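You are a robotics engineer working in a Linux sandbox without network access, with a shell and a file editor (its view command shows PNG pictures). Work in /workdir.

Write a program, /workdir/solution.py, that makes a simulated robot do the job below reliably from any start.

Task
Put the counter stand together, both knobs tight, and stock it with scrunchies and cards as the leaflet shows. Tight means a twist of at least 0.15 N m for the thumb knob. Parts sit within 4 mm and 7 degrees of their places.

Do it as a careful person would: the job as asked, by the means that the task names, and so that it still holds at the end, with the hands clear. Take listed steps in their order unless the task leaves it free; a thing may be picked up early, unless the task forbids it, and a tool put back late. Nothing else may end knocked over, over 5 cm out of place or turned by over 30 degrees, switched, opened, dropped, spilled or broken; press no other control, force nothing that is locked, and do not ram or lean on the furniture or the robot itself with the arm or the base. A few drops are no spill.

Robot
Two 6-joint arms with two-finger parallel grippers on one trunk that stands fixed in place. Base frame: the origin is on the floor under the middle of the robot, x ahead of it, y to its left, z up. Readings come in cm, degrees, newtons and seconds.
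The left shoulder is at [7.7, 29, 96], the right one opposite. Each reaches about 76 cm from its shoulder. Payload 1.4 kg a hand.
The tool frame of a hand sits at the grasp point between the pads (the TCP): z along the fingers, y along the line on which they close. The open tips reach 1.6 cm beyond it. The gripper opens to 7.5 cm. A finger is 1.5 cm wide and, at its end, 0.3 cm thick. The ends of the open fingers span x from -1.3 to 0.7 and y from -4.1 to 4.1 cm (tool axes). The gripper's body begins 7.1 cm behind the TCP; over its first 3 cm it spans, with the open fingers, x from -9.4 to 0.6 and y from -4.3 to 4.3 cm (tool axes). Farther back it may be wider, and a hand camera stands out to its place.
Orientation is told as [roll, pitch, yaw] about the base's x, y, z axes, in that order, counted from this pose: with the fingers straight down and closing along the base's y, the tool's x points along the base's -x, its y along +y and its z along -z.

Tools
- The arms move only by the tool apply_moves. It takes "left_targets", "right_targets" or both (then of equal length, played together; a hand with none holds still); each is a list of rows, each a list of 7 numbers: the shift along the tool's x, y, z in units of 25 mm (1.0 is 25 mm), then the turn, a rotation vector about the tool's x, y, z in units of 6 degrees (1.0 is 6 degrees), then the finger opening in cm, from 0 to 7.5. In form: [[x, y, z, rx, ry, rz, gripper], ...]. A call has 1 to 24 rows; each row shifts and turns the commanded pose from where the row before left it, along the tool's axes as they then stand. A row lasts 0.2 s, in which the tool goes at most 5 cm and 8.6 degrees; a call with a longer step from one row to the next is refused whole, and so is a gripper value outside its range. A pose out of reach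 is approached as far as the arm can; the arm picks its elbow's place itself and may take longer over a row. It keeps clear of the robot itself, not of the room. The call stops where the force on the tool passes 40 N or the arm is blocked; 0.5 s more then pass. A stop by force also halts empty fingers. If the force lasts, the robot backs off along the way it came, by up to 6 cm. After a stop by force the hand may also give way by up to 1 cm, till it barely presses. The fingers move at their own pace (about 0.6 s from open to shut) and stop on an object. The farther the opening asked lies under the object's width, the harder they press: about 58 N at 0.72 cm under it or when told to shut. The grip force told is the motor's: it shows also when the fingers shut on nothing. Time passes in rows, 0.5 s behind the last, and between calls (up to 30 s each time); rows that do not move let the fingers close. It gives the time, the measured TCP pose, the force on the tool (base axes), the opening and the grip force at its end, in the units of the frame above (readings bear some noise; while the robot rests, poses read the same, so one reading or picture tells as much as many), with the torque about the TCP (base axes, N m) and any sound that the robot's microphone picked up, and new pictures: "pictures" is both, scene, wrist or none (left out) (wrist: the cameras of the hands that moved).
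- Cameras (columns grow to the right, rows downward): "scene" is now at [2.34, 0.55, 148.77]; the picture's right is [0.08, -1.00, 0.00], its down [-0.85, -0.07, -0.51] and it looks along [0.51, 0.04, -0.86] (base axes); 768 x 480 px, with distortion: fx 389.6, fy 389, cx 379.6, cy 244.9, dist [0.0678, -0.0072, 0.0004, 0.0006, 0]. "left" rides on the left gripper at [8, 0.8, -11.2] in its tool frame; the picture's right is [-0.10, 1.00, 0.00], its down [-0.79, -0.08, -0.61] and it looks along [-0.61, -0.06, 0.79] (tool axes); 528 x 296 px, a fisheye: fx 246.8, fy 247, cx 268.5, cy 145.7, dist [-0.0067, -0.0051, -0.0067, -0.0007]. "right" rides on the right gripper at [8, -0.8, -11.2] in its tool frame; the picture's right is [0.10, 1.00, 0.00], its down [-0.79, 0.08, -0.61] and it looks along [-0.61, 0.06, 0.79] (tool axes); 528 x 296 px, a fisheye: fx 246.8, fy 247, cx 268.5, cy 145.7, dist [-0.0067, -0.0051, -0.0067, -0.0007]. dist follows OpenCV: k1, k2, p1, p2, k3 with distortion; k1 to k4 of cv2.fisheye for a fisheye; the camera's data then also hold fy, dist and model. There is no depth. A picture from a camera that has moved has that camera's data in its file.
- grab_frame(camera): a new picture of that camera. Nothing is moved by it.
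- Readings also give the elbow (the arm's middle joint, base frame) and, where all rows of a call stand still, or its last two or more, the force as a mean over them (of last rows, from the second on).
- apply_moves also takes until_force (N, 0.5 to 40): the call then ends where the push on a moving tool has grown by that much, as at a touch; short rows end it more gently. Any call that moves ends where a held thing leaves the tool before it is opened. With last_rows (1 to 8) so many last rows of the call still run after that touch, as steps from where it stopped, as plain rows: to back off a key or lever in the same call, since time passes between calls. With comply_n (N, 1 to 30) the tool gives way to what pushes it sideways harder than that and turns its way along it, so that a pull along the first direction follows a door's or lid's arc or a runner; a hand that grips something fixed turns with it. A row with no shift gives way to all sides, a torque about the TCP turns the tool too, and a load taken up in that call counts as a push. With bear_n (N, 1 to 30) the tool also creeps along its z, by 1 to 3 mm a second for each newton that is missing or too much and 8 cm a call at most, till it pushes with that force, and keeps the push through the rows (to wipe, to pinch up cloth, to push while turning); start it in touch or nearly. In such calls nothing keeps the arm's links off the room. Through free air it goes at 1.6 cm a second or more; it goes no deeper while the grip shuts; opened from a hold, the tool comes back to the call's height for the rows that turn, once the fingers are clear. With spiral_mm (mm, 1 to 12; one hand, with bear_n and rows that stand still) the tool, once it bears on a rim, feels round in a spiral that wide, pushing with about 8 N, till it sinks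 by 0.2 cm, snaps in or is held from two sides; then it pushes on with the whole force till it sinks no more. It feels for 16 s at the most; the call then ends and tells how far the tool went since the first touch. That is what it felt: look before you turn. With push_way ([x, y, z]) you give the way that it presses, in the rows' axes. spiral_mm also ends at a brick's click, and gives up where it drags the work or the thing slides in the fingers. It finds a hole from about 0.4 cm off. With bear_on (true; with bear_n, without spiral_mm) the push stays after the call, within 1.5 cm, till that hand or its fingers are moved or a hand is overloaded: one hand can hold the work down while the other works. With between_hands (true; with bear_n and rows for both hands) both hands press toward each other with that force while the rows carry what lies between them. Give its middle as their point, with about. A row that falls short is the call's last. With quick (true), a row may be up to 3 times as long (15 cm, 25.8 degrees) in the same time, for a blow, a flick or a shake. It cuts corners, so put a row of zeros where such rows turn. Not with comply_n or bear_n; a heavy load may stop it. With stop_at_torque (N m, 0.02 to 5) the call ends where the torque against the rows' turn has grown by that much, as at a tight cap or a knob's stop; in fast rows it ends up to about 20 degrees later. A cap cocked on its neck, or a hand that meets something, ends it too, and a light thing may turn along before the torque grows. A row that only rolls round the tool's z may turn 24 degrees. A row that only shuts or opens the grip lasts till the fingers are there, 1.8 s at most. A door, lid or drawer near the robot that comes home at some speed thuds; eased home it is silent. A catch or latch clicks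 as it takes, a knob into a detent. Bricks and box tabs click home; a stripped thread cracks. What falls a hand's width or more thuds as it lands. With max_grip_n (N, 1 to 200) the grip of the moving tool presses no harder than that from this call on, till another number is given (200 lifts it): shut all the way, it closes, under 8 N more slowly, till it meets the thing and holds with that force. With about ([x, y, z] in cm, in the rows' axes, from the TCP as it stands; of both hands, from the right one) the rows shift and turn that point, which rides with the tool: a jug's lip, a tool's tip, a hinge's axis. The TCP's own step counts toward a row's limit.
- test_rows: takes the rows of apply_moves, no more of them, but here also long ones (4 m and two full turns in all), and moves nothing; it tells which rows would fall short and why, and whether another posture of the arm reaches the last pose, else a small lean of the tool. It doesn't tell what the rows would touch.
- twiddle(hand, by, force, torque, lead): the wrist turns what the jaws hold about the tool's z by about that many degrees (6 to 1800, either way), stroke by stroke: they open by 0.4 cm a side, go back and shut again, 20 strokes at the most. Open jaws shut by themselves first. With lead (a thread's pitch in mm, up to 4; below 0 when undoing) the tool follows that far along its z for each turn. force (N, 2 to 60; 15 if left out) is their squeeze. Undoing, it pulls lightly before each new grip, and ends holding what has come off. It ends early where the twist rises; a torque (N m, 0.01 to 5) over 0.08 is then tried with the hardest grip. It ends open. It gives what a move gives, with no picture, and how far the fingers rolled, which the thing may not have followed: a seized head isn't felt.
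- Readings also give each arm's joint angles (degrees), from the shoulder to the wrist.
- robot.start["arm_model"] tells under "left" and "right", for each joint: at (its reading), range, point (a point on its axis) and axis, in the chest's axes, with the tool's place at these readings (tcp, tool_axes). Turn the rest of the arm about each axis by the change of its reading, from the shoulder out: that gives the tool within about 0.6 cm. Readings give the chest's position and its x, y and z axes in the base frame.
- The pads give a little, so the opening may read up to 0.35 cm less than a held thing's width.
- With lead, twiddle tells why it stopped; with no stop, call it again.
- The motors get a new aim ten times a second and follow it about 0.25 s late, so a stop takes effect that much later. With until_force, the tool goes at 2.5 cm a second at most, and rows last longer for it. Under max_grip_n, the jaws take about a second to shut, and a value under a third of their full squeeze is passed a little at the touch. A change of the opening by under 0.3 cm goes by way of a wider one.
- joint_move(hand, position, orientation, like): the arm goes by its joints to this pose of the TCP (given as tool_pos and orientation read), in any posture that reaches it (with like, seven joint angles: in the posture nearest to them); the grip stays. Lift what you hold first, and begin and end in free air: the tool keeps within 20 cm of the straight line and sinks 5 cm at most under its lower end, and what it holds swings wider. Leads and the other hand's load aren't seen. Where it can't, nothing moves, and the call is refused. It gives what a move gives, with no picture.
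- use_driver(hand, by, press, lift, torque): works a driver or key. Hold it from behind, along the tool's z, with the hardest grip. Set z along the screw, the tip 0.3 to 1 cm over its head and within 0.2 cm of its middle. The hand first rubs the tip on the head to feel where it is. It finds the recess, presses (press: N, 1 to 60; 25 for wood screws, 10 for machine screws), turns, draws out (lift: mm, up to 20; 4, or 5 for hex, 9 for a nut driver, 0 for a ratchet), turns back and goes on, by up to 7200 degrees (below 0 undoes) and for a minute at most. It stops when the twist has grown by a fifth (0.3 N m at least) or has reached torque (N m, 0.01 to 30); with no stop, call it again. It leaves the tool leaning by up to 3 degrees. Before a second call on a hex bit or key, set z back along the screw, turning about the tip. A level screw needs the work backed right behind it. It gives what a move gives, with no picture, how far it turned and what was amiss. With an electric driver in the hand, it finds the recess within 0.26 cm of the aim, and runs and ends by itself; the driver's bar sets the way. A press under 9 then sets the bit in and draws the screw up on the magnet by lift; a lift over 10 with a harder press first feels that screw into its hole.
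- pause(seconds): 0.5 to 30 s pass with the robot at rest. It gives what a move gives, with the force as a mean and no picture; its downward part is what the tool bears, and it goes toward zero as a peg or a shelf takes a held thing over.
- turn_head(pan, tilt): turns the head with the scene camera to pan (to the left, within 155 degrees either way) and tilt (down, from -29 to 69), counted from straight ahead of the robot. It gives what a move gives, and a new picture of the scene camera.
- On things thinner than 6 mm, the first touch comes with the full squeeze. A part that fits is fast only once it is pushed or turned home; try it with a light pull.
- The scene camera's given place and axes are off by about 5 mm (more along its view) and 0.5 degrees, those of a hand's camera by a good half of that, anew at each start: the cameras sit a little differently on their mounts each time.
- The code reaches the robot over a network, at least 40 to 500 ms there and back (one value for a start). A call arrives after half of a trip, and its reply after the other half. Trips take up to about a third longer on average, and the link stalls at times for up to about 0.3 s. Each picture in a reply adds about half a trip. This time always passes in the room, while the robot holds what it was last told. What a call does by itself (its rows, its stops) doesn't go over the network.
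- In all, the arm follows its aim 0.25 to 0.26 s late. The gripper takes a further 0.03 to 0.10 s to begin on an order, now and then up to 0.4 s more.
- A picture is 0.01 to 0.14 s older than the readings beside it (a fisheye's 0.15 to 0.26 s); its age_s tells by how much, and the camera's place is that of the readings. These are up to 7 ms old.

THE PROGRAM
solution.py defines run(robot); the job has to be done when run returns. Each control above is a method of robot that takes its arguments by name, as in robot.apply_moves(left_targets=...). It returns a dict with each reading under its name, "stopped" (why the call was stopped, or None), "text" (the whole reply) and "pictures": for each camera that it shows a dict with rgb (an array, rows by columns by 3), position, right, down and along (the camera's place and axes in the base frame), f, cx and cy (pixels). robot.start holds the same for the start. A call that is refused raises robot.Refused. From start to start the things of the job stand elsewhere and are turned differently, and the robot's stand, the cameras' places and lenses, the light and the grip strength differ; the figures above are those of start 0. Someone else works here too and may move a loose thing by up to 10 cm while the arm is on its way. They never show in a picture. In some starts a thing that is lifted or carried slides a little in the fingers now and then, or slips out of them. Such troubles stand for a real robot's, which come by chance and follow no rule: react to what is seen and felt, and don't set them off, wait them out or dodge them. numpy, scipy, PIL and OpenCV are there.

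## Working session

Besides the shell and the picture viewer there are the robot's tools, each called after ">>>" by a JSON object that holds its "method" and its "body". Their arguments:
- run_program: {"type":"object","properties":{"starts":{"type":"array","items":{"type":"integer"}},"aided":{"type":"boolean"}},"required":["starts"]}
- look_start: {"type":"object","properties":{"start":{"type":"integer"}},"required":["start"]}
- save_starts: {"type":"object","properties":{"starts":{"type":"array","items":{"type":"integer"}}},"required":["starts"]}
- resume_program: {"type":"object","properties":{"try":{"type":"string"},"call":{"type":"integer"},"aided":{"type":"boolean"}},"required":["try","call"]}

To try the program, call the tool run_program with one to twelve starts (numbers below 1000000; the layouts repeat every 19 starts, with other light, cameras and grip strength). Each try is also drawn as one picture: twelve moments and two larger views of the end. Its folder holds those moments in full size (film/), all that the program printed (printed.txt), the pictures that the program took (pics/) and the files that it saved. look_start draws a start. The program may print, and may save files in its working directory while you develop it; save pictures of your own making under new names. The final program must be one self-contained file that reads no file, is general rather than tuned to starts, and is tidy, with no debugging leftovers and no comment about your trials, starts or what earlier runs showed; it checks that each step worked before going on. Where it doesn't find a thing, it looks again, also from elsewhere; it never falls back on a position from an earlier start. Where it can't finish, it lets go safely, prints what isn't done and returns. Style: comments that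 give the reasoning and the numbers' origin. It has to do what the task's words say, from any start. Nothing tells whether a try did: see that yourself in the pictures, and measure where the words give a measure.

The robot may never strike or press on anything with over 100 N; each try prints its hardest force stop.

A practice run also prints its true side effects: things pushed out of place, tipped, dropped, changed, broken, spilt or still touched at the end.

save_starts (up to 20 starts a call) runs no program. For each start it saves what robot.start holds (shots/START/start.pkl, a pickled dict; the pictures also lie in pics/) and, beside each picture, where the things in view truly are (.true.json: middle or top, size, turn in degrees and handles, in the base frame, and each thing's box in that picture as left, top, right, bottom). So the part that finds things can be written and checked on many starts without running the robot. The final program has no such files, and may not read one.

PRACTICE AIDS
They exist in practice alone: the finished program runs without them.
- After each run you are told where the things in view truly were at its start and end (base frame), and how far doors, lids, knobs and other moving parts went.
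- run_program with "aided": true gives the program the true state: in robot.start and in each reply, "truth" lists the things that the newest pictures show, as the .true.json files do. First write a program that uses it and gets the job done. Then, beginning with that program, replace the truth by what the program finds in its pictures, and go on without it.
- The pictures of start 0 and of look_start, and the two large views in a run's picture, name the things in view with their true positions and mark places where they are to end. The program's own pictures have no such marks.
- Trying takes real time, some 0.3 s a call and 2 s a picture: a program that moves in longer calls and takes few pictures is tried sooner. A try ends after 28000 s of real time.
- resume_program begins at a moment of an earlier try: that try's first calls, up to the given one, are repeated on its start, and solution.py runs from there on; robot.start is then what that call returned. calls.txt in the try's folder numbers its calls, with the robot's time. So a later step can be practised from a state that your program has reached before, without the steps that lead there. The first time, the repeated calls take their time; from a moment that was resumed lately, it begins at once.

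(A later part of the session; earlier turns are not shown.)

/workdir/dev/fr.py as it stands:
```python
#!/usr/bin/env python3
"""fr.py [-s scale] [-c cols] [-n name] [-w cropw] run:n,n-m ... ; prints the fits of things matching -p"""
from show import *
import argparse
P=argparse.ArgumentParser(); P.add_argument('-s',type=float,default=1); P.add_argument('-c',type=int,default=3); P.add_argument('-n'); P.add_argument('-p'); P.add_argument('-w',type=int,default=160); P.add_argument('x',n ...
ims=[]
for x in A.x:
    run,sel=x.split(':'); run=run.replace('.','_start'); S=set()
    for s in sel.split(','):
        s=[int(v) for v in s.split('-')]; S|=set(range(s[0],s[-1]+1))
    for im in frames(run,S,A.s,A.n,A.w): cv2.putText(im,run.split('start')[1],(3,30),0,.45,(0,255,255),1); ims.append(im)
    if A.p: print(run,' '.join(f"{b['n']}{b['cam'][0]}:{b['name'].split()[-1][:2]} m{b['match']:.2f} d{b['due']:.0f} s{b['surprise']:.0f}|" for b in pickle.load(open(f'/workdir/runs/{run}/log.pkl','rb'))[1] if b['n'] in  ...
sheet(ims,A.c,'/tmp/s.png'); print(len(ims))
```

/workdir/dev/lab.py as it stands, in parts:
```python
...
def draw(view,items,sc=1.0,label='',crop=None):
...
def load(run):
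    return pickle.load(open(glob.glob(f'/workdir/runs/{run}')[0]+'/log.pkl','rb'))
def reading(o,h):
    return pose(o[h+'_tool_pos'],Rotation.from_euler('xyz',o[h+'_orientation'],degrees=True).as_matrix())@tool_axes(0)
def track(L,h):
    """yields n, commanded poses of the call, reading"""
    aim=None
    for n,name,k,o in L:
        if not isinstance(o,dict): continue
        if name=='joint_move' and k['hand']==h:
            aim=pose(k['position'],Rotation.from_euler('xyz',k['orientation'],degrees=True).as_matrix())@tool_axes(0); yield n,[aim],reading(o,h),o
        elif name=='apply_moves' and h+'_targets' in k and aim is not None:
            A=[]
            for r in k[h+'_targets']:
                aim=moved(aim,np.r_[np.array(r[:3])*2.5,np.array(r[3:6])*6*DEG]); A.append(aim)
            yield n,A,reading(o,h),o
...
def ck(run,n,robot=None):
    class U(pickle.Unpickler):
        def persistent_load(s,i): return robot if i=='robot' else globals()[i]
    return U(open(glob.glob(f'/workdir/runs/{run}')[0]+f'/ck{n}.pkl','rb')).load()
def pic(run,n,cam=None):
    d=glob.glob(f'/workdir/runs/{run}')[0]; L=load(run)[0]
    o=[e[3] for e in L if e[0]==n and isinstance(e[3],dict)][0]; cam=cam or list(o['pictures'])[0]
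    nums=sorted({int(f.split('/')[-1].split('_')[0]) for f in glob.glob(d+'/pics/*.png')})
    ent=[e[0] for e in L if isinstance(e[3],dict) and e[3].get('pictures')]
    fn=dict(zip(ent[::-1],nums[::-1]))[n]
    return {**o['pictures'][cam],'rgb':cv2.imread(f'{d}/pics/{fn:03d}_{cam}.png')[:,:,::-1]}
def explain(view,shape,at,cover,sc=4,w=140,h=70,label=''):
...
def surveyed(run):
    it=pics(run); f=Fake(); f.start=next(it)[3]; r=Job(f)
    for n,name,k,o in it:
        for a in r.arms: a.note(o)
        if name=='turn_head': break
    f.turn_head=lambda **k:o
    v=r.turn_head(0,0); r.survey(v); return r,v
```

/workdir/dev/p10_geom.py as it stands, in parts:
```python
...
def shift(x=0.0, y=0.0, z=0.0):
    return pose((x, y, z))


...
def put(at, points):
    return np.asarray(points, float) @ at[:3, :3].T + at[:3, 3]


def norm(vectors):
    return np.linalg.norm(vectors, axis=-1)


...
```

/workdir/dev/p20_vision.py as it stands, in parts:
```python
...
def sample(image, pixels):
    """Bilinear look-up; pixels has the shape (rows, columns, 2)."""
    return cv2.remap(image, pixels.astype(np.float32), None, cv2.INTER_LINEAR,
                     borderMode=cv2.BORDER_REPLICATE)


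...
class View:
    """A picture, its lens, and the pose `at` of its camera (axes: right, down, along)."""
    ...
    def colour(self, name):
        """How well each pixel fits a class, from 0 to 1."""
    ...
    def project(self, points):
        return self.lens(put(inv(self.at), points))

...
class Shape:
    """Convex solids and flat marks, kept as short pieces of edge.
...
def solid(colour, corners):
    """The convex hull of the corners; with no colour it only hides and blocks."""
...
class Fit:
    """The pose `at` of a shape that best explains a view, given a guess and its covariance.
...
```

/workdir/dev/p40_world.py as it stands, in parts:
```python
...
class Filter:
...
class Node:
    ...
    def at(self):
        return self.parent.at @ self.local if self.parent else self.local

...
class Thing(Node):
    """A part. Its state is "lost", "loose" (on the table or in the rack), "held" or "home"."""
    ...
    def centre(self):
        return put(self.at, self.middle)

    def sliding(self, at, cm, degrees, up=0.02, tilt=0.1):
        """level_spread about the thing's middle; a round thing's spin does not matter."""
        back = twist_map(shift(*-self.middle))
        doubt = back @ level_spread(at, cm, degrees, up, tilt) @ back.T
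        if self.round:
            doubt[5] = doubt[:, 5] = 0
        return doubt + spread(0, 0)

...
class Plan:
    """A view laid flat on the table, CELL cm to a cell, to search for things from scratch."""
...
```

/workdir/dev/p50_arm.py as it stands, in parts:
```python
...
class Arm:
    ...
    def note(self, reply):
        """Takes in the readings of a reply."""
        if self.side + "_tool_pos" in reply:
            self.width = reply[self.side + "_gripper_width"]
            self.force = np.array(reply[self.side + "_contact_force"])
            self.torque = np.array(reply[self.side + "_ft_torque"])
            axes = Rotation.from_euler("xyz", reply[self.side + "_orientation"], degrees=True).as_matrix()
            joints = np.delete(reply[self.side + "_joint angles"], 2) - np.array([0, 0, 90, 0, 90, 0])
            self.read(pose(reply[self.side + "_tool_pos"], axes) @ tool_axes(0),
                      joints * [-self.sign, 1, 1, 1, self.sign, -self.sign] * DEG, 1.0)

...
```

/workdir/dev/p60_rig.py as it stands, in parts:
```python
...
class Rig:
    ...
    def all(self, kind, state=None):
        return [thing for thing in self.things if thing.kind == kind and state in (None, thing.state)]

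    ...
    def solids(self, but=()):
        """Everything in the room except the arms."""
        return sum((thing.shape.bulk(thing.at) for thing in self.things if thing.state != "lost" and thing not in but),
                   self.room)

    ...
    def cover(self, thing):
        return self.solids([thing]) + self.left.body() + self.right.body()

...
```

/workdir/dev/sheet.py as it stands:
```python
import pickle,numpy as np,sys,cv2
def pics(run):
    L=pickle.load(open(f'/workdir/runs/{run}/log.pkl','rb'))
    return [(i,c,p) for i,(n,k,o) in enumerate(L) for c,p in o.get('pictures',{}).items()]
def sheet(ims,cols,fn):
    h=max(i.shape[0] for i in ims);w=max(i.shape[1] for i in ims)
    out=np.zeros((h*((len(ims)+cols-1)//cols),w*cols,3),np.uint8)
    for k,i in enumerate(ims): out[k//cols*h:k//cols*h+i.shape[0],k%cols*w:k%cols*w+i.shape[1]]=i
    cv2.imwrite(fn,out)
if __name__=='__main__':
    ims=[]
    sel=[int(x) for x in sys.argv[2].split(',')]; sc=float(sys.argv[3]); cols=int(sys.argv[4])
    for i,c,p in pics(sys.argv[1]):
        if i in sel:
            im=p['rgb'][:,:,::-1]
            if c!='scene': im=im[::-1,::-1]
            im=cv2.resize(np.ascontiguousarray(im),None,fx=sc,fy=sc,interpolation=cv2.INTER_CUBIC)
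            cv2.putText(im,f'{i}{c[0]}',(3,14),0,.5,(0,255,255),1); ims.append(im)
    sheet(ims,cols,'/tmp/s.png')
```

```bash
cd /workdir/dev && cat > a_.py <<'E'
from lab import *
for run in ('036_start19','036_start26'):
    for n,name,k,o in load(run)[0]:
        if isinstance(o,str):
            for h in ('left_targets','right_targets'):
                r=np.array(k[h]).reshape(-1,7); print(run,n,h,len(r),(norm(r[:,:3])*2.5).round(1),(norm(r[:,3:6])*6).round(0))
E
python3 a_.py; ./D 036.19 160 300 | grep -E "haul|seen|TROU"; ./D 036.26 160 260 | grep -E "haul|seen|TROU"; ./D 036.25 130 330 200| grep -E "haul|seen|TROU"
```

```text
036_start19 255 left_targets 21 [0.7 0.8 0.9 0.7 0.7 0.7 0.7 0.7 0.7 0.7 0.7 0.7 0.7 0.7 0.8 0.8 1.  0.8 0.8 0.8 0. ] [1. 1. 2. 1. 1. 1. 1. 1. 1. 1. 1. 1. 1. 1. 1. 1. 1. 0. 0. 0. 0.]
036_start19 255 right_targets 20 [0.8 0.8 0.8 0.8 0.8 0.8 0.8 0.8 0.8 0.8 0.8 0.8 0.8 0.8 0.8 1.  0.8 0.7 0.7 0. ] [0. 0. 0. 0. 0. 0. 0. 0. 0. 0. 0. 0. 0. 0. 0. 1. 1. 1. 1. 0.]
036_start26 201 left_targets 21 [0.8 0.8 0.8 0.8 0.8 0.8 0.8 0.8 0.8 0.8 0.8 0.8 0.8 0.8 0.8 0.8 0.8 1.1 0.7 0.  0. ] [0. 0. 0. 0. 0. 0. 0. 0. 0. 0. 0. 0. 0. 0. 0. 0. 0. 2. 1. 0. 0.]
036_start26 201 right_targets 12 [0.8 0.8 0.8 0.8 0.8 0.8 0.8 0.8 0.7 0.7 0.  0. ] [1. 1. 1. 1. 1. 1. 1. 1. 1. 1. 0. 0.]
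[170] TROUBLE the pink knob is not where it was
[190] haul 52 101 [('upright', (70, 0)), ('upright', (40, 90))]
[207] hauled 49 3.35 [46. -9.] 91.21
[215] seen [47.48 -9.21] 92.27 [([46.6, -7.0, 75.3], [74.0, 76.6], 5.0)] [([64.2, -7.2, 79.2], [74.8, 83.6], -165.0), ([29.2, -10.4, 79.2], [74.8, 83.
[215] haul 43 53 [('post', (50, 0)), ('post', (60, 20))]
[255] TROUBLE give rows for one hand, or as many for the one as for the other
[264] haul 57 57 [('post', (50, -20)), ('upright', (50, 180))]
[285] hauled 55 0.93 [38.57 -2.5 ] 0.0
[293] seen [39.11 -2.81] 1.47 [([38.4, -0.9, 75.3], [74.0, 76.6], -86.0)] [([37.8, -18.6, 79.2], [74.8, 83.6], 94.0), ([35.3, 16.5, 79.2], [74.8, 83.6
[183] haul 35 35 [('post', (30, -20)), ('post', (40, 0))]
[201] TROUBLE give rows for one hand, or as many for the one as for the other
[222] haul 25 25 [('post', (50, 0)), ('post', (30, 20))]
[239] hauled 22 1.21 [40. 2.] -2.48
[247] seen [39.51 2.38] -4.03 [([40.7, 3.1, 75.3], [74.0, 76.6], -92.0)] [([38.2, -14.4, 79.2], [74.8, 83.6], -129.0), ([39.5, 20.7, 79.2], [74.8, 83.
[147] seen 1.89 [-0.13 0.12 -0.09 0.79 1.15 0.34]
[180] haul 21 21 [('post', (40, 0)), ('post', (40, 0))]
[199] hauled 17 1.06 [38.7 4.32] 0.26
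[207] seen [43.46 3.88] -14.23 [([44.1, 3.8, 75.3], [74.0, 76.6], -104.0)] [([38.1, -12.9, 79.2], [74.8, 83.6], -155.0), ([34.7, 15.7, 74.8], [74.0, 75.6], -94.0)]
[207] haul 14 14 [('post', (40, -20)), ('post', (30, 0))]
[224] hauled 12 1.38 [38. 4.] 0.0
[232] seen [42.05 3.6 ] -17.43 [([42.6, 3.5, 75.3], [74.0, 76.6], -107.0)] [([35.7, -12.8, 79.2], [74.8, 83.6], -153.0), ([34.7, 15.7, 74.8], [74.0, 75.6], -94.0)]
[232] haul 14 14 [('post', (40, -20)), ('post', (30, 20))]
[247] hauled 11 1.28 [38. 4.] -2.49
[255] seen [41.9 3.52] -18.0 [([42.5, 3.4, 75.3], [74.0, 76.6], -107.0)] [([35.5, -12.8, 79.2], [74.8, 83.6], -158.0), ([34.7, 15.7, 74.8], [74.0, 75.6], -94.0)]
[255] haul 14 14 [('post', (40, -20)), ('post', (30, 20))]
[270] hauled 11 1.14 [38. 4.] -2.25
[278] seen [41.87 3.35] -18.0 [([42.5, 3.3, 75.3], [74.0, 76.6], -107.0)] [([35.5, -12.9, 79.2], [74.8, 83.6], -158.0), ([34.7, 15.7, 74.8], [74.0, 75.6], -94.0)]
[278] haul 14 14 [('post', (40, -20)), ('post', (30, 20))]
[295] hauled 11 1.26 [38. 4.] -2.25
[303] seen [41.79 3.27] -18.14 [([42.4, 3.2, 75.3], [74.0, 76.6], -108.0)] [([35.4, -13.0, 79.2], [74.8, 83.6], -159.0), ([34.7, 15.7, 74.8], [74.0, 75.6], -94.0)]
[303] haul 14 14 [('post', (40, -20)), ('post', (30, 20))]
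[318] hauled 11 1.35 [38. 4.] -2.27
[326] seen [41.8 3.23] -18.18 [([42.4, 3.2, 75.3], [74.0, 76.6], -108.0)] [([35.4, -13.0, 79.2], [74.8, 83.6], -158.0), ([34.7, 15.7, 74.8], [74.0, 75.6], -94.0)]
[326] haul 14 14 [('post', (40, -20)), ('post', (30, 20))]
```

```bash
cd /workdir/dev && cat > calls.py <<'E'
from lab import *
run=sys.argv[1].replace('.','_start'); a,b=map(int,sys.argv[2:4])
for n,name,k,o in load(run)[0]:
    if a<=n<=b and isinstance(o,dict) and name=='apply_moves':
        for h in ('left','right'):
            if h+'_targets' in k: print(n,h[0],len(k[h+'_targets']),*[o[h+x] for x in ('_tool_pos','_orientation','_contact_force','_gripper_width')],o['stopped'] or '')
E
python3 calls.py 036.25 194 203; ./D 036.25 20 70 130; ./fr.py -s 0.8 -c 3 036.25:181-207
```

```text
194 r 7 [48.63, -7.52, 82.22] [-1.4, -42.6, 28.3] [-3.7, -2.5, 1.2] 3.67 
196 r 5 [49.93, -7.16, 80.77] [-1.5, -42.7, 28.1] [-3.8, -1.7, 1.2] 3.67 
197 l 1 [49.74, 27.97, 80.49] [-1.2, -42.0, -2.6] [-0.3, -0.3, 1.1] 0.0 
198 r 1 [50.13, -7.06, 80.91] [-1.4, -43.2, 28.0] [-2.7, -1.4, 0.8] 1.53 
199 l 22 [36.07, 21.46, 80.44] [-1.9, -41.4, -14.7] [-0.7, 0.6, -1.4] 0.0 
199 r 22 [37.19, -12.68, 81.19] [-0.6, -44.7, 28.6] [6.1, 2.8, -1.8] 1.53 
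200 l 2 [36.06, 21.58, 80.43] [-1.9, -41.2, -14.5] [-0.1, -1.1, -1.5] 0.0 
201 l 1 [36.06, 21.5, 80.44] [-1.9, -41.3, -14.6] [-1.1, 0.8, 0.1] 3.63 
202 r 2 [37.27, -12.76, 81.17] [-0.5, -44.7, 28.5] [-1.6, -0.8, 1.1] 1.53 
203 r 1 [37.28, -12.76, 81.18] [-0.5, -44.8, 28.5] [-2.2, -0.9, -0.1] 3.63 
[25] CHECKPOINT left wood post
[46] stood 1.1
[47] wiggled 1.85
[50] seen 2.12 [ 0.02 0. -0.32 0.46 -0.93 -0.76]
[52] CHECKPOINT right wood post
[55] TROUBLE the wood post is not where it was
[63] fallen wood post [50.38 27.58 79.28] [-0.02 0.05 1. ] [([50.8, 27.4, 79.2], [74.8, 83.6], -107.0), ([39.5, 15.4, 78.4], [74.0
[63] CHECKPOINT right wood post
6
```

View /tmp/s.png

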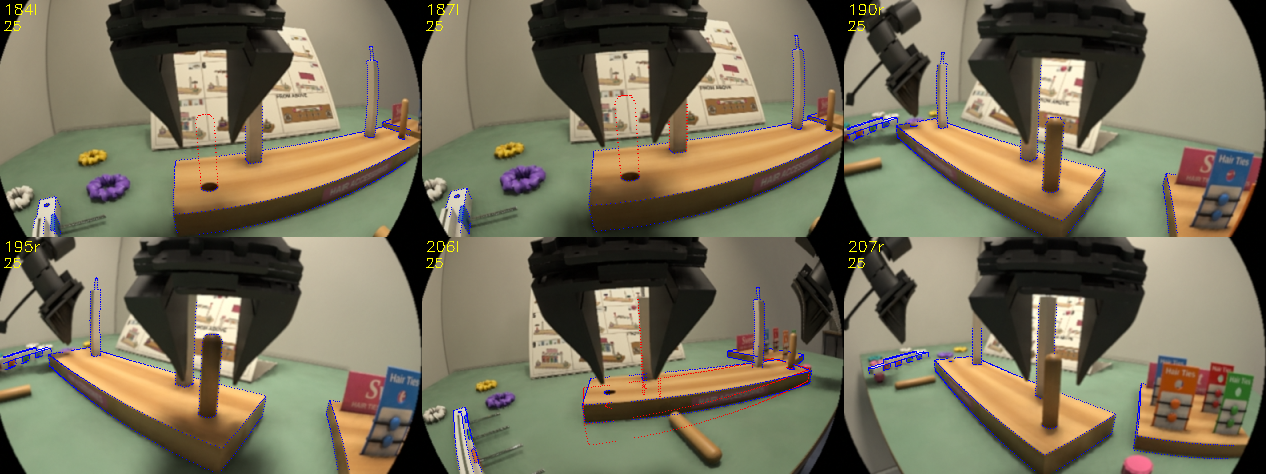

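```bash
cd /workdir/dev && python3 calls.py 036.25 51 56; ./fr.py -s 0.9 -c 3 036.25:25,54-60 -p post
```

```text
51 l 1 [50.51, 27.37, 82.15] [-0.8, -15.3, 0.1] [1.0, 0.2, -0.6] 2.68 
52 l 5 [49.77, 27.33, 86.0] [-0.7, -15.3, 0.0] [-1.1, 1.6, -3.8] 2.68 
54 l 8 [43.62, 25.33, 85.35] [-1.2, -46.0, 0.1] [4.8, 0.8, -1.0] 3.99 
56 l 10 [43.64, 25.34, 89.4] [-1.2, -46.1, 0.1] [-0.5, 0.5, -1.3] 3.99 
036_start25 25l:po m0.30 d8 s2| 25l:po m0.50 d4 s0| 25l:po m0.73 d5 s0| 55l:po m0.19 d32 s0| 55l:po m0.47 d38 s28| 60s:po m0.76 d13 s0|
3
```

View /tmp/s.png

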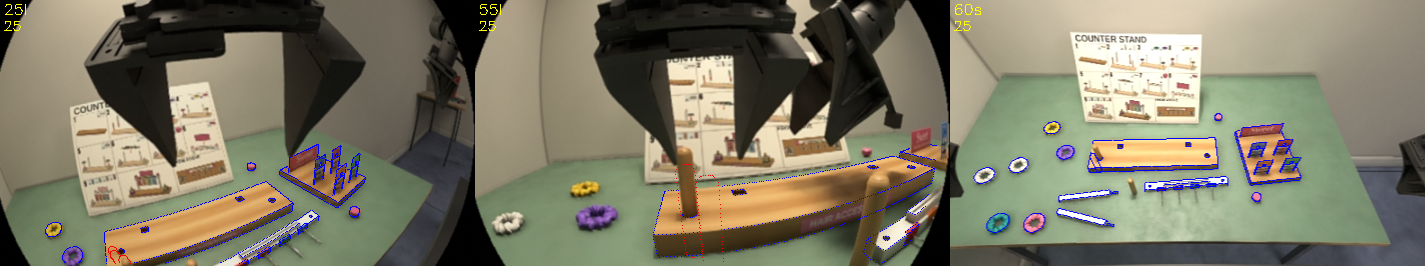

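```bash
cd /workdir/dev && cat > a_.py <<'E'
from lab import *
_c=Plan.candidates
def c(s,t,l,n):
    for sc,g in _c(s,t,l,n):
        if t.kind==sys.argv[2]:
            f=Fit(s.view,t.shape,g,t.sliding(g,.6,2),s.cover)
            print('cand',round(sc,2),g[:2,3],f.at[:2,3],round(f.match,2),round(f.due,1))
        yield sc,g
Plan.candidates=c
r,v=surveyed(sys.argv[1].replace('.','_start'))
print([(t.state,t.at[:2,3]) for t in r.all(sys.argv[2])])
g=shift(*map(float,sys.argv[3:5]),74); t=r.all(sys.argv[2])[0]
f=Fit(v,t.shape,g,t.sliding(g,.6,2),r.cover(t)); print(f.at[:2,3],f.match,f.due)
c=v.project(put(g,t.middle))
a=draw(v,[(t.shape,f.at,(255,0,0))],5,'',crop=(c,70,60))
v.rgb=np.dstack([v.colour(t.colour)]*3)*255
cv2.imwrite('/tmp/s.png',np.hstack([a,draw(v,[],5,'',crop=(c,70,60))]))
E
cp a_.py cand.py; python3 cand.py 036.25 post 39.5 15.4
```

```text
cand 0.49 [46.  26.8] [45.85 26.8 ] 0.76 11.7
cand 0.41 [44.  25.6] [43.89 25.6 ] 0.92 15.1
[('loose', array([45.5, 26.6])), ('loose', array([43.83, 25.56]))]
[39.25 15.34] 0.7177803262586724 15.765992702409472
```

View /tmp/s.png

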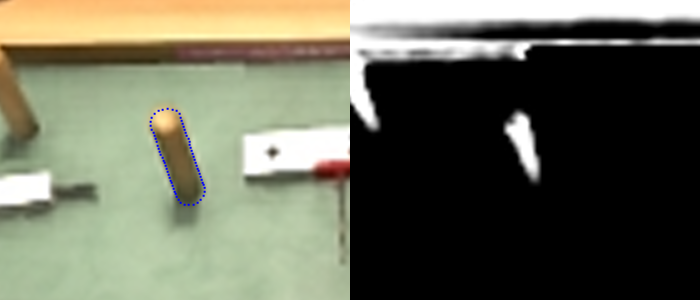

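```bash
cd /workdir/dev && ./fr.py -s 0.9 -c 3 036.28:176-183 036.19:170-175 036.23:115 036.30:278 036.26:835 -p knob,header
```

```text
036_start28 181s:he m0.95 d29 s0| 181s:kn m0.79 d13 s0| 181s:kn m0.71 d11 s0|
036_start19 170r:kn m0.00 d45 s0| 170r:kn m0.02 d30 s9| 175s:he m0.94 d30 s0| 175s:kn m0.74 d16 s2| 175s:kn m0.93 d13 s0|
036_start23 
036_start30 
036_start26 835r:he m0.47 d46 s0| 835r:he m0.49 d43 s0|
7
```

View /tmp/s.png

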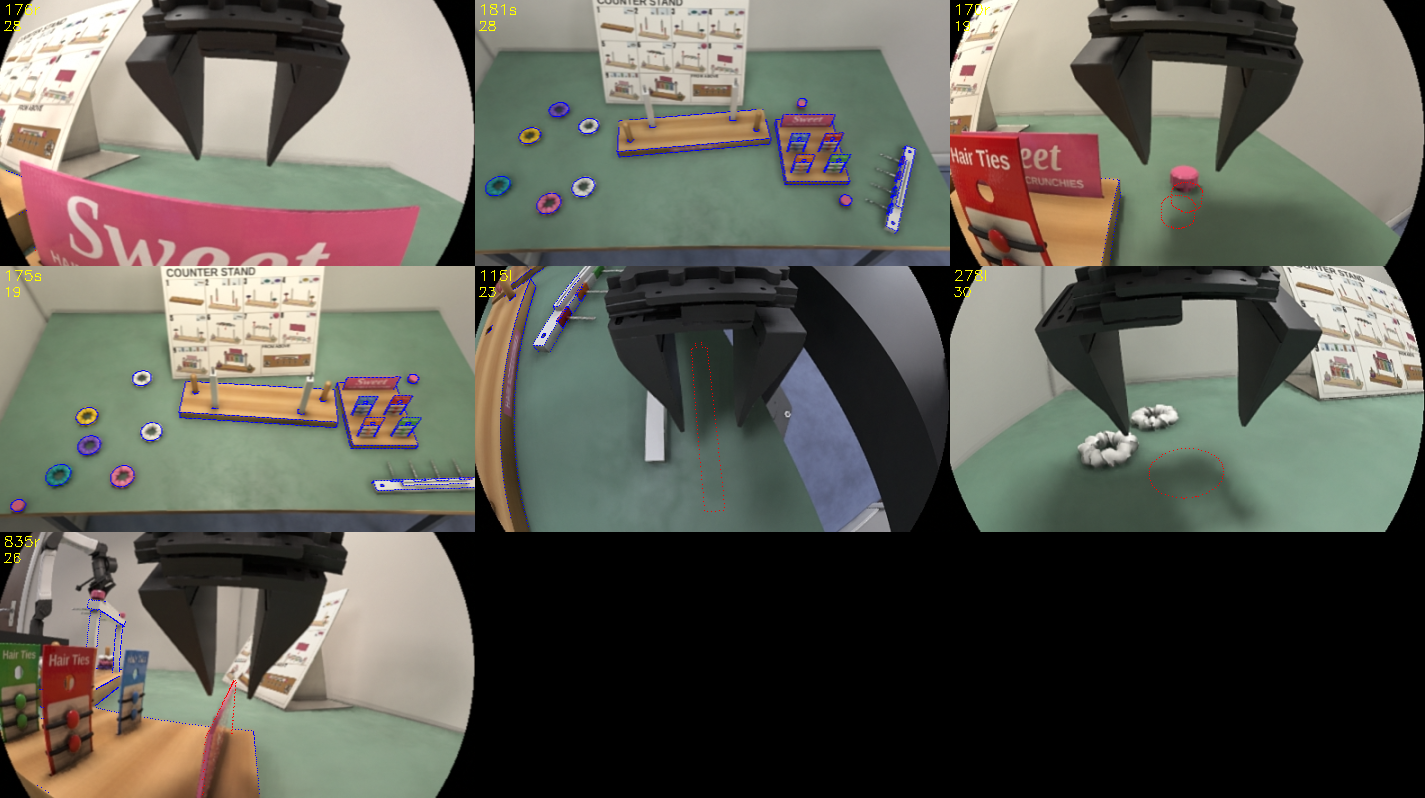

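```bash
cd /workdir/dev && ./D 036.20 140 215 | grep -E "haul|seen|TROU|CHECK|>"; ./D 036.26 915 952; ./D 036.29 815 856 130; python3 calls.py 036.26 940 950;  python3 calls.py 036.29 846 855; ./fr.py -s 0.8 -c 3 036.26:940-952 036.29:848-856
```

```text
[153] seen 1.88 [ 0.01 0.19 -0.08 2.44 0.48 1.46]
[155] CHECKPOINT left purple scrunchie
[170] haul 36 36 [('post', (40, 0)), ('post', (40, 0))]
[187] > apply_moves heard: thud, thud
[187] hauled 34 1.58 [38. 2.] 0.0
[195] seen [38.6 2.09] 2.8 [([39.0, 1.6, 75.3], [74.0, 76.6], -89.0)] [([36.8, 19.2, 79.2], [74.8, 83.6], -71.0), ([37.6, -16.0, 79.2], [74.8, 83.6], 
[213] CHECKPOINT right teal scrunchie
[921] card [-4.5 0.14 0.22 0.51 -0.86 -0.01]
[923] card [-3.62 0.07 0.35 0.03 0.09 0.1 ]
[926] card [-3.05 0.41 0.29 0.29 4.68 1.13]
[928] card [-3.74 -0.25 0.45 -0.15 0.76 -0.55]
[930] card [-3.45 -0.06 0.38 0.26 -0.1 -0.31]
[933] card [-2.03 0.02 -0.08 -0.26 1.54 0.29]
[935] card [-3.81 -0.43 0.29 -1.16 0.09 -0.25]
[937] card [-3.74 0.14 0.39 0.05 0.31 0.41]
[941] card [-2.25 0.19 -0.07 0.11 0.97 0.74]
[943] card [-3.78 -0.23 0.41 -0.43 0.45 -0.15]
[945] card [-3.69 -0.02 0.39 -0.06 0.79 0.28]
[948] card [-1.94 -0.11 -0. 0.08 1.71 0.14]
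[952] TROUBLE the green card is not on its hook
[817] header [ 0.09 -0.88 2.65 -5.84 -0.86 -0.17] [([44.9, 2.7, 96.9], [93.2, 100.7], -88.0)] [([41.9, 3.1, 91.0], [89.6, 92.4], -
[826] pecked 0.0 [ 0.13 0.06 -0.03]
[827] pecked 0.08 [ 0.16 0. -0.03]
[828] pecked -0.08 [ 0.01 -0.2 -0.62]
[833] header [ 0.5 0.1 1.07 0.53 -1.46 -0.11] [([45.2, 3.3, 95.4], [92.3, 98.5], -88.0)] [([41.8, 3.1, 91.0], [89.6, 92.3], -88.0)
[836] header [ 0.15 -1.01 3.41 -5.61 -0.42 0.08] [([45.1, 2.5, 97.7], [94.0, 101.4], -87.0)] [([41.8, 3.1, 90.9], [89.6, 92.3], -8
[839] header [ 0.15 -1.12 2.5 -6.05 -0.1 0.06] [([45.1, 2.4, 96.8], [93.0, 100.5], -87.0)] [([41.8, 3.1, 90.9], [89.6, 92.3], -88.
[847] pecked 0.0 [-0.11 -0.02 -0.5 ]
[852] header [ 0.6 0.09 0.39 0.64 -1.58 0.13] [([45.2, 3.3, 94.7], [91.6, 97.7], -87.0)] [([41.6, 3.1, 90.9], [89.5, 92.3], -88.0)
[856] TROUBLE the pink header has not stayed in its slot
940 r 7 [36.27, 2.69, 92.99] [4.9, -40.1, -2.2] [-4.5, -3.2, -1.8] 4.29 
942 r 8 [34.14, 2.72, 93.42] [5.1, -40.4, -2.8] [0.9, -0.4, -0.1] 4.29 
944 r 2 [34.39, 2.69, 93.4] [5.6, -40.6, -3.1] [0.4, 1.9, 0.9] 4.29 
946 r 7 [35.22, 2.58, 93.28] [5.8, -41.5, -3.9] [-3.4, -4.2, -0.3] 4.29 
947 r 7 [36.51, 2.36, 92.92] [5.6, -40.6, -3.3] [-3.6, -3.8, -1.5] 4.29 
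949 r 3 [36.66, 2.48, 92.94] [5.3, -41.7, -3.0] [0.9, 1.2, 0.4] 4.29 
950 r 1 [36.75, 2.45, 92.93] [5.3, -41.9, -3.1] [-0.3, 0.1, 1.4] 5.5 
846 r 8 [44.76, 3.39, 99.65] [-2.4, -44.6, 95.9] [7.4, 3.6, 2.5] 0.1 
847 r 12 [44.72, 3.37, 99.06] [-2.3, -44.5, 95.8] [5.9, 2.7, 2.5] 0.1 
848 r 8 [45.05, 4.32, 99.49] [-3.7, -45.3, 96.6] [-4.5, -1.9, -3.1] 0.1 
849 r 12 [45.12, 3.64, 98.89] [-5.5, -51.4, 98.1] [2.0, 1.4, 0.6] 0.1 
850 r 9 [45.15, 3.37, 98.15] [-5.3, -51.1, 98.1] [-3.1, -0.9, -0.4] 0.1 
853 r 1 [45.15, 3.37, 98.15] [-5.2, -51.1, 98.0] [0.3, 1.3, 1.2] 1.31 
854 r 4 [45.41, 1.11, 100.17] [-5.9, -50.8, 98.4] [1.3, 1.0, -1.3] 1.31 
9
```

View /tmp/s.png

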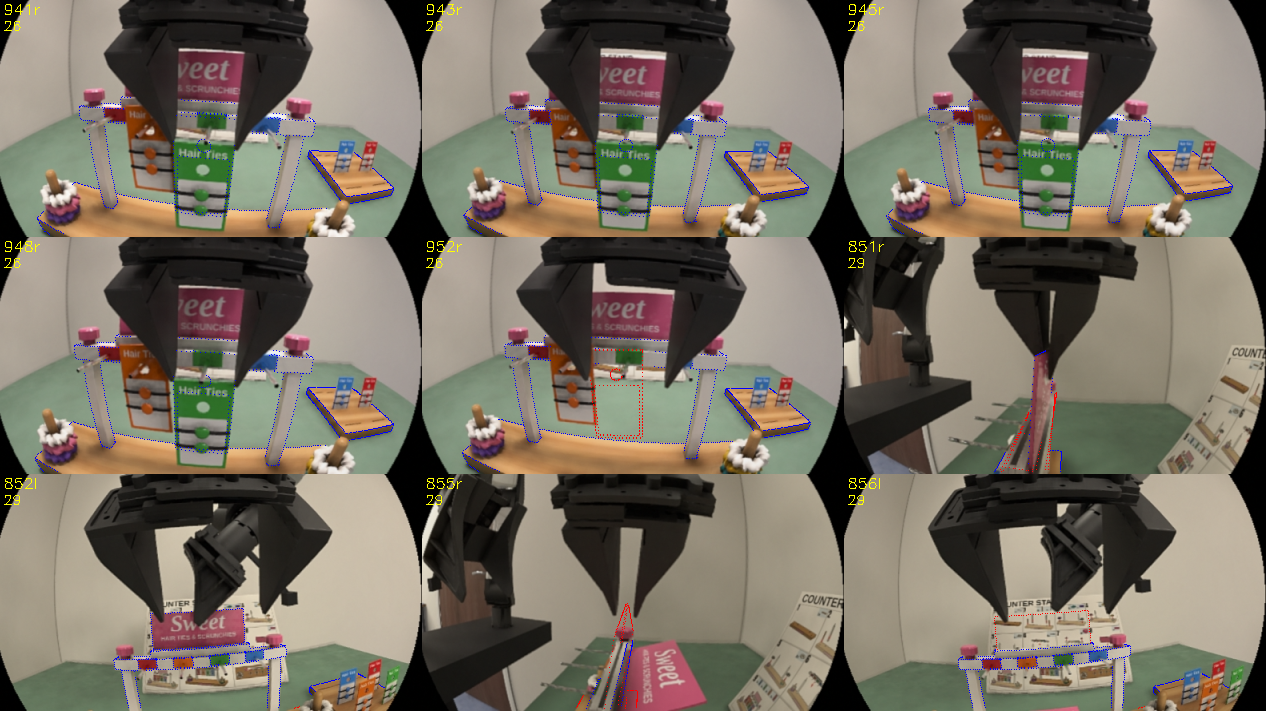

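```bash
cd /workdir/dev && cat > a_.py <<'E'
from lab import *
k=ck('036_start20',155); print([(t.kind,t.state,t.centre[:2].round().tolist()) for t in k.things if t.kind in('rail','knob','upright')])
for b in load('036_start20')[1]:
    if 'rail' in b['name'] and b['n']<190 and b['due']>5: print(b['n'],b['cam'][0],b['at'][:2,3].round(),round(b['match'],2),end=' | ')
E
python3 a_.py; GUESS= ./fr.py -s 2.5 -c 4 -n green -w 150 036.26:921,923,926,933,945,948 036.21:850-880 -p green,rail
```

```text
[('rail', 'loose', [72.0, 5.0]), ('upright', 'home', [66.0, 17.0]), ('upright', 'home', [68.0, -6.0]), ('knob', 'lost', [0.0, 0.0]), ('knob', 'lost', [0.0, 0.0])]
24 s [75.  1.] 0.54 | 25 s [75.  2.] 0.56 | 27 l [75.  2.] 0.46 | 27 l [75.  1.] 0.57 | 29 l [74.  1.] 0.57 | 31 l [74.  1.] 0.58 | 34 l [74.  1.] 0.6 | 36 r [74.  1.] 0.55 | 38 r [74.  1.] 0.61 | 40 r [74.  1.] 0.49 | 40 r [73.  1.] 0.65 | 43 r [73.  1.] 0.79 | 45 l [73.  1.] 0.52 | 48 l [73.  1.] 0.47 | 48 l [73.  1.] 0.59 | 55 l [73.  1.] 0.47 | 55 l [73.  1.] 0.42 | 56 r [73.  2.] 0.85 | 58 l [72.  2.] 0.54 | 59 r [72.  2.] 0.93 | 66 l [72.  2.] 0.5 | 66 l [72.  2.] 0.66 | 67 r [73.  2.] 0.38 | 67 r [71.  3.] 0.86 | 71 r [71.  3.] 0.85 | 83 l [71.  3.] 0.49 | 83 l [72.  3.] 0.9 | 85 r [72.  3.] 0.34 | 85 r [72.  4.] 0.5 | 86 l [72.  4.] 0.95 | 93 r [72.  4.] 0.58 | 94 l [72.  4.] 0.94 | 98 l [72.  4.] 0.21 | 98 l [71.  4.] 0.79 | 101 l [71.  4.] 0.73 | 111 r [71.  4.] 0.55 | 114 r [72.  4.] 0.56 | 121 l [72.  5.] 0.17 | 121 l [72.  5.] 0.21 | 122 r [72.  5.] 0.56 | 127 l [72.  5.] 0.6 | 130 l [72.  5.] 0.72 | 139 l [72.  5.] 0.19 | 139 l [72.  5.] 0.0 | 140 r [72.  5.] 0.11 | 140 r [72.  5.] 0.42 | 142 l [72.  5.] 0.33 | 143 r [72.  5.] 0.08 | 143 r [72.  5.] 0.37 | 153 r [72.  5.] 0.0 | 153 r [72.  5.] 0.29 | 159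 l [72.  5.] 0.74 | 172 l [72.  5.] 0.58 | 176 l [72.  5.] 0.44 | 176 l [71.  4.] 0.58 | 179 r [71.  4.] 0.42 | 179 r [70.  4.] 1.0 | 182 r [70.  4.] 0.51 | 036_start26 921r:ra m0.63 d189 s1| 921r:ca m0.73 d108 s1| 923r:ra m0.63 d196 s1| 923r:ca m0.74 d108 s0| 926r:ra m0.67 d199 s15| 926r:ca m0.76 d111 s2| 933r:ra m0.66 d181 s3| 933r:ca m0.71 d104 s1| 945r:ra m0.63 d139 s2| 945r:ca m0.73 d109 s0| 948r:ra m0.61 d147 s1| 948r:ca m0.71 d102 s1|
036_start21 851r:ra m0.62 d151 s0| 851r:ca m0.95 d128 s2| 853r:ra m0.67 d149 s0| 853r:ca m0.92 d129 s0| 856r:ra m0.61 d161 s0| 856r:ca m0.99 d125 s0| 860r:ra m0.60 d114 s0| 860r:ca m0.97 d136 s2| 866r:ra m0.54 d110 s0| 866r:ca m0.98 d136 s4| 878r:ra m0.66 d146 s0| 880r:ra m0.57 d153 s0|
11
```

View /tmp/s.png

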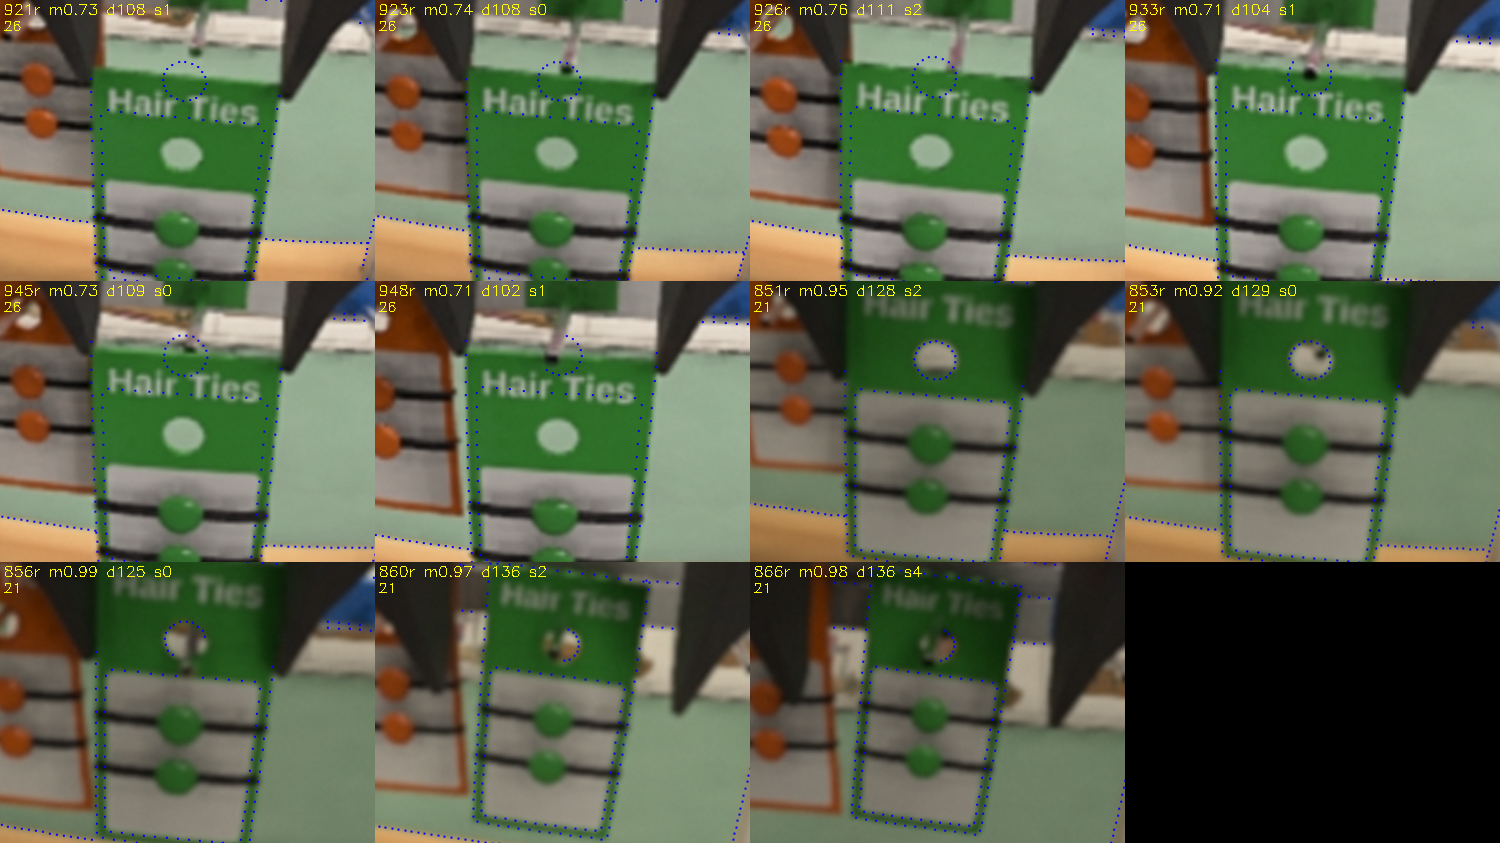

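```bash
cd /workdir/dev && cat > a_.py <<'E'
from lab import *
r,v=surveyed('036_start20'); print([str(t) for t in r.things if t.state=='lost'])
im=draw(v,[(t.shape,t.at,(255,0,0)) for t in r.things if t.state!='lost']+[(solid('any',r.room.solids[-1][1]),np.eye(4),(0,0,255))],1,'')
v.rgb=np.dstack([v.colour(c) for c in('white','table','pink')])*255
cv2.imwrite('/tmp/s.png',np.hstack([im,draw(v,[],1)])[:380])
E
python3 a_.py
```

```text
['wood rack', 'pink header', 'red card', 'orange card', 'green card', 'blue card', 'white rail', 'pink knob', 'pink knob']
```

View /tmp/s.png

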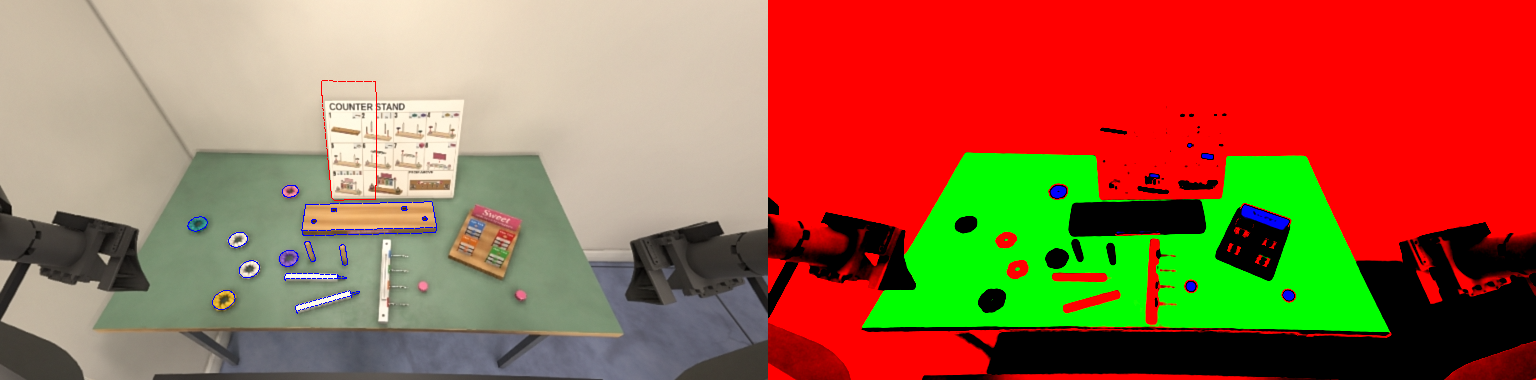

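```bash
cd /workdir/dev && cat > heads.py <<'E'
import re,glob,sys
for d in sorted(glob.glob('/workdir/runs/'+sys.argv[1])):
    out=[];on=None;H=[];tries=0
    for l in open(d+'/debug.txt'):
        l=re.sub(' +',' ',l.strip()); t=l.split('] ',1)[-1]; v=lambda:[float(x) for x in t.split('[')[1].split(']')[0].split()]
        if t.startswith('CHECKPOINT'):
            if on and 'card' in on and H: out.append(f'| {tries//3}t{len(H)-1}p x{H[-1][0]:.1f} z{H[-1][2]:.1f} r{H[-1][3]:.0f}')
            on=t;H=[];tries=0
        elif t.startswith('header'): out.append('(%.2f %.1f %.1f)'%tuple(v()[:3]) if v()[2]<2 else '')
        elif on and 'header' in on and 'pecked' in t: out.append('P%.2f,%.2f'%(v()[0],v()[2]))
        elif t.startswith('card'): tries+=1
        elif t.startswith('hangs'): H.append(v())
    if out: print(d.split('start')[1],' '.join(out))
E
python3 heads.py '036*'; grep -h inspect ../runs/036_start2[12]/debug.txt | awk '{printf "%s %s %s; ", $5,$6,int($7)}'; echo
cat > a_.py <<'E'
from lab import *
for d in sorted(glob.glob('/workdir/runs/036*')):
    run=d.split('/')[-1]; L=load(run)[0]; n=[e[0] for e in L if e[1]=='turn_head'][0]; v=View(pic(run,n))
    T=[t for t in L[0][3]['truth'] if 'post' in t['name']]; th=Thing(Filter(),'post','wood'); o=[]
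    for t in T:
        g=shift(*t['centre'][:2],74); f=Fit(v,th.shape,g,th.sliding(g,.6,2),Shape())
        px=v.project(put(f.at,[(0,0,z) for z in(.9,2.6)]))[None]
        o.append(sample(v.chroma,px)[0].ravel())
    print(run[-2:],*o)
E
python3 a_.py
```

```text
21   (-0.04 0.0 -0.0) (-0.03 0.0 -0.1) | 1t1p x0.3 z-0.1 r-4 | 1t1p x0.3 z-0.1 r3 | 1t1p x0.2 z-0.0 r0 | 1t1p x0.2 z0.0 r0
22   (-0.26 0.5 1.0)   (0.33 0.2 1.1)   (-0.03 -0.0 0.2) (-0.05 -0.0 -0.1) | 1t1p x0.4 z-0.1 r0 | 1t1p x0.4 z-0.1 r-3 | 1t1p x0.1 z-0.1 r-1 | 1t1p x0.0 z-0.1 r-0
23   (-0.02 -0.0 0.0) (-0.03 -0.0 -0.1) | 1t1p x0.5 z-0.1 r0 | 1t1p x0.2 z-0.1 r4 | 1t1p x0.1 z-0.1 r-1 | 1t1p x0.1 z-0.1 r-3
24   (0.07 0.0 -0.1) (0.01 0.1 -0.1) | 1t1p x0.1 z-0.0 r-5 | 1t1p x0.2 z-0.0 r-2 | 1t1p x0.2 z-0.0 r-5 | 1t1p x0.1 z0.0 r-1
26   (0.02 0.0 -0.0) (0.01 0.0 -0.1) | 1t1p x0.3 z-0.1 r-1
27   (0.04 0.1 -0.1) (-0.03 0.1 -0.1) | 1t1p x0.3 z-0.1 r-1 | 1t1p x0.4 z-0.1 r-4 | 1t1p x0.1 z0.0 r5 | 1t1p x0.1 z-0.0 r0
29   (0.31 0.4 1.1)   (0.19 0.3 1.1)   (0.50 0.1 1.1)   (0.60 0.1 0.4)
30   (-0.00 0.1 -0.1) (0.01 0.1 -0.1) | 1t1p x0.1 z-0.0 r-3 | 1t1p x0.3 z-0.1 r0 | 1t1p x0.3 z0.0 r-1 | 1t1p x0.3 z0.1 r-2
header 1.0 31; card 0.65 44; card 0.64 42; card 0.7 43; card 0.68 43; rail 0.56 136; upright 0.88 10; upright 0.89 10; scrunchie 0.13 8; scrunchie 0.81 10; scrunchie 1.0 18; scrunchie 0.0 7; scrunchie 0.0 9; scrunchie 1.0 18; knob 0.94 12; knob 0.96 12; post 0.91 6; post 0.85 6; header 0.98 36; card 0.63 49; card 0.66 49; card 0.67 48; card 0.68 51; rail 0.57 166; upright 0.93 12; upright 1.0 3; scrunchie 0.74 9; scrunchie 0.19 10; scrunchie 1.0 21; scrunchie 0.6 8; scrunchie 0.11 11; scrunchie 1.0 22; knob 0.74 14; knob 0.86 14; post 0.83 6; post 0.72 7; 
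19 [ 0.32 -0.25  0.37 -0.27] [ 0.36 -0.23  0.39 -0.25]
20 [ 0.34 -0.21  0.36 -0.23] [ 0.34 -0.22  0.36 -0.23]
21 [ 0.32 -0.21  0.36 -0.22] [ 0.34 -0.23  0.39 -0.24]
22 [ 0.37 -0.23  0.41 -0.28] [ 0.38 -0.23  0.41 -0.24]
23 [ 0.36 -0.22  0.4  -0.27] [ 0.37 -0.22  0.4  -0.25]
24 [ 0.38 -0.24  0.43 -0.29] [ 0.36 -0.24  0.4  -0.24]
25 [ 0.3  -0.21  0.36 -0.23] [ 0.23 -0.22  0.3  -0.25]
26 [ 0.36 -0.25  0.37 -0.27] [ 0.34 -0.22  0.37 -0.25]
27 [ 0.39 -0.26  0.43 -0.29] [ 0.39 -0.22  0.41 -0.25]
28 [ 0.42 -0.3   0.47 -0.33] [ 0.39 -0.24  0.42 -0.26]
29 [ 0.39 -0.24  0.42 -0.25] [ 0.39 -0.23  0.41 -0.24]
30 [ 0.32 -0.23  0.37 -0.25] [ 0.35 -0.21  0.38 -0.24]
```

```bash
cd /workdir/dev && cat > a_.py <<'E'
from lab import *
ims=[]
for run,n,c in (('036_start21',851,840),('036_start26',921,910)):
    L,obs=load(run); c=max(int(f.split('ck')[-1][:-4]) for f in glob.glob(f'/workdir/runs/{run}/ck*') if int(f.split('ck')[-1][:-4])<n); k=ck(run,c)
    b=[b for b in obs if b['n']==n and 'rail' in b['name']][-1]
    v=View(pic(run,n)); v.at=b['view']
    o=[e[3] for e in L if e[0]<n and isinstance(e[3],dict) and 'left_tool_pos' in e[3]][-1]
    for a in k.arms: a.note(o)
    ims.append(explain(v,k.rail.shape,b['at'],k.cover(k.rail),4,330,70,f"{n} m{b['match']:.2f}"))
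cv2.imwrite('/tmp/s.png',np.vstack(ims))
E
python3 a_.py
```

```text
(no output)
```

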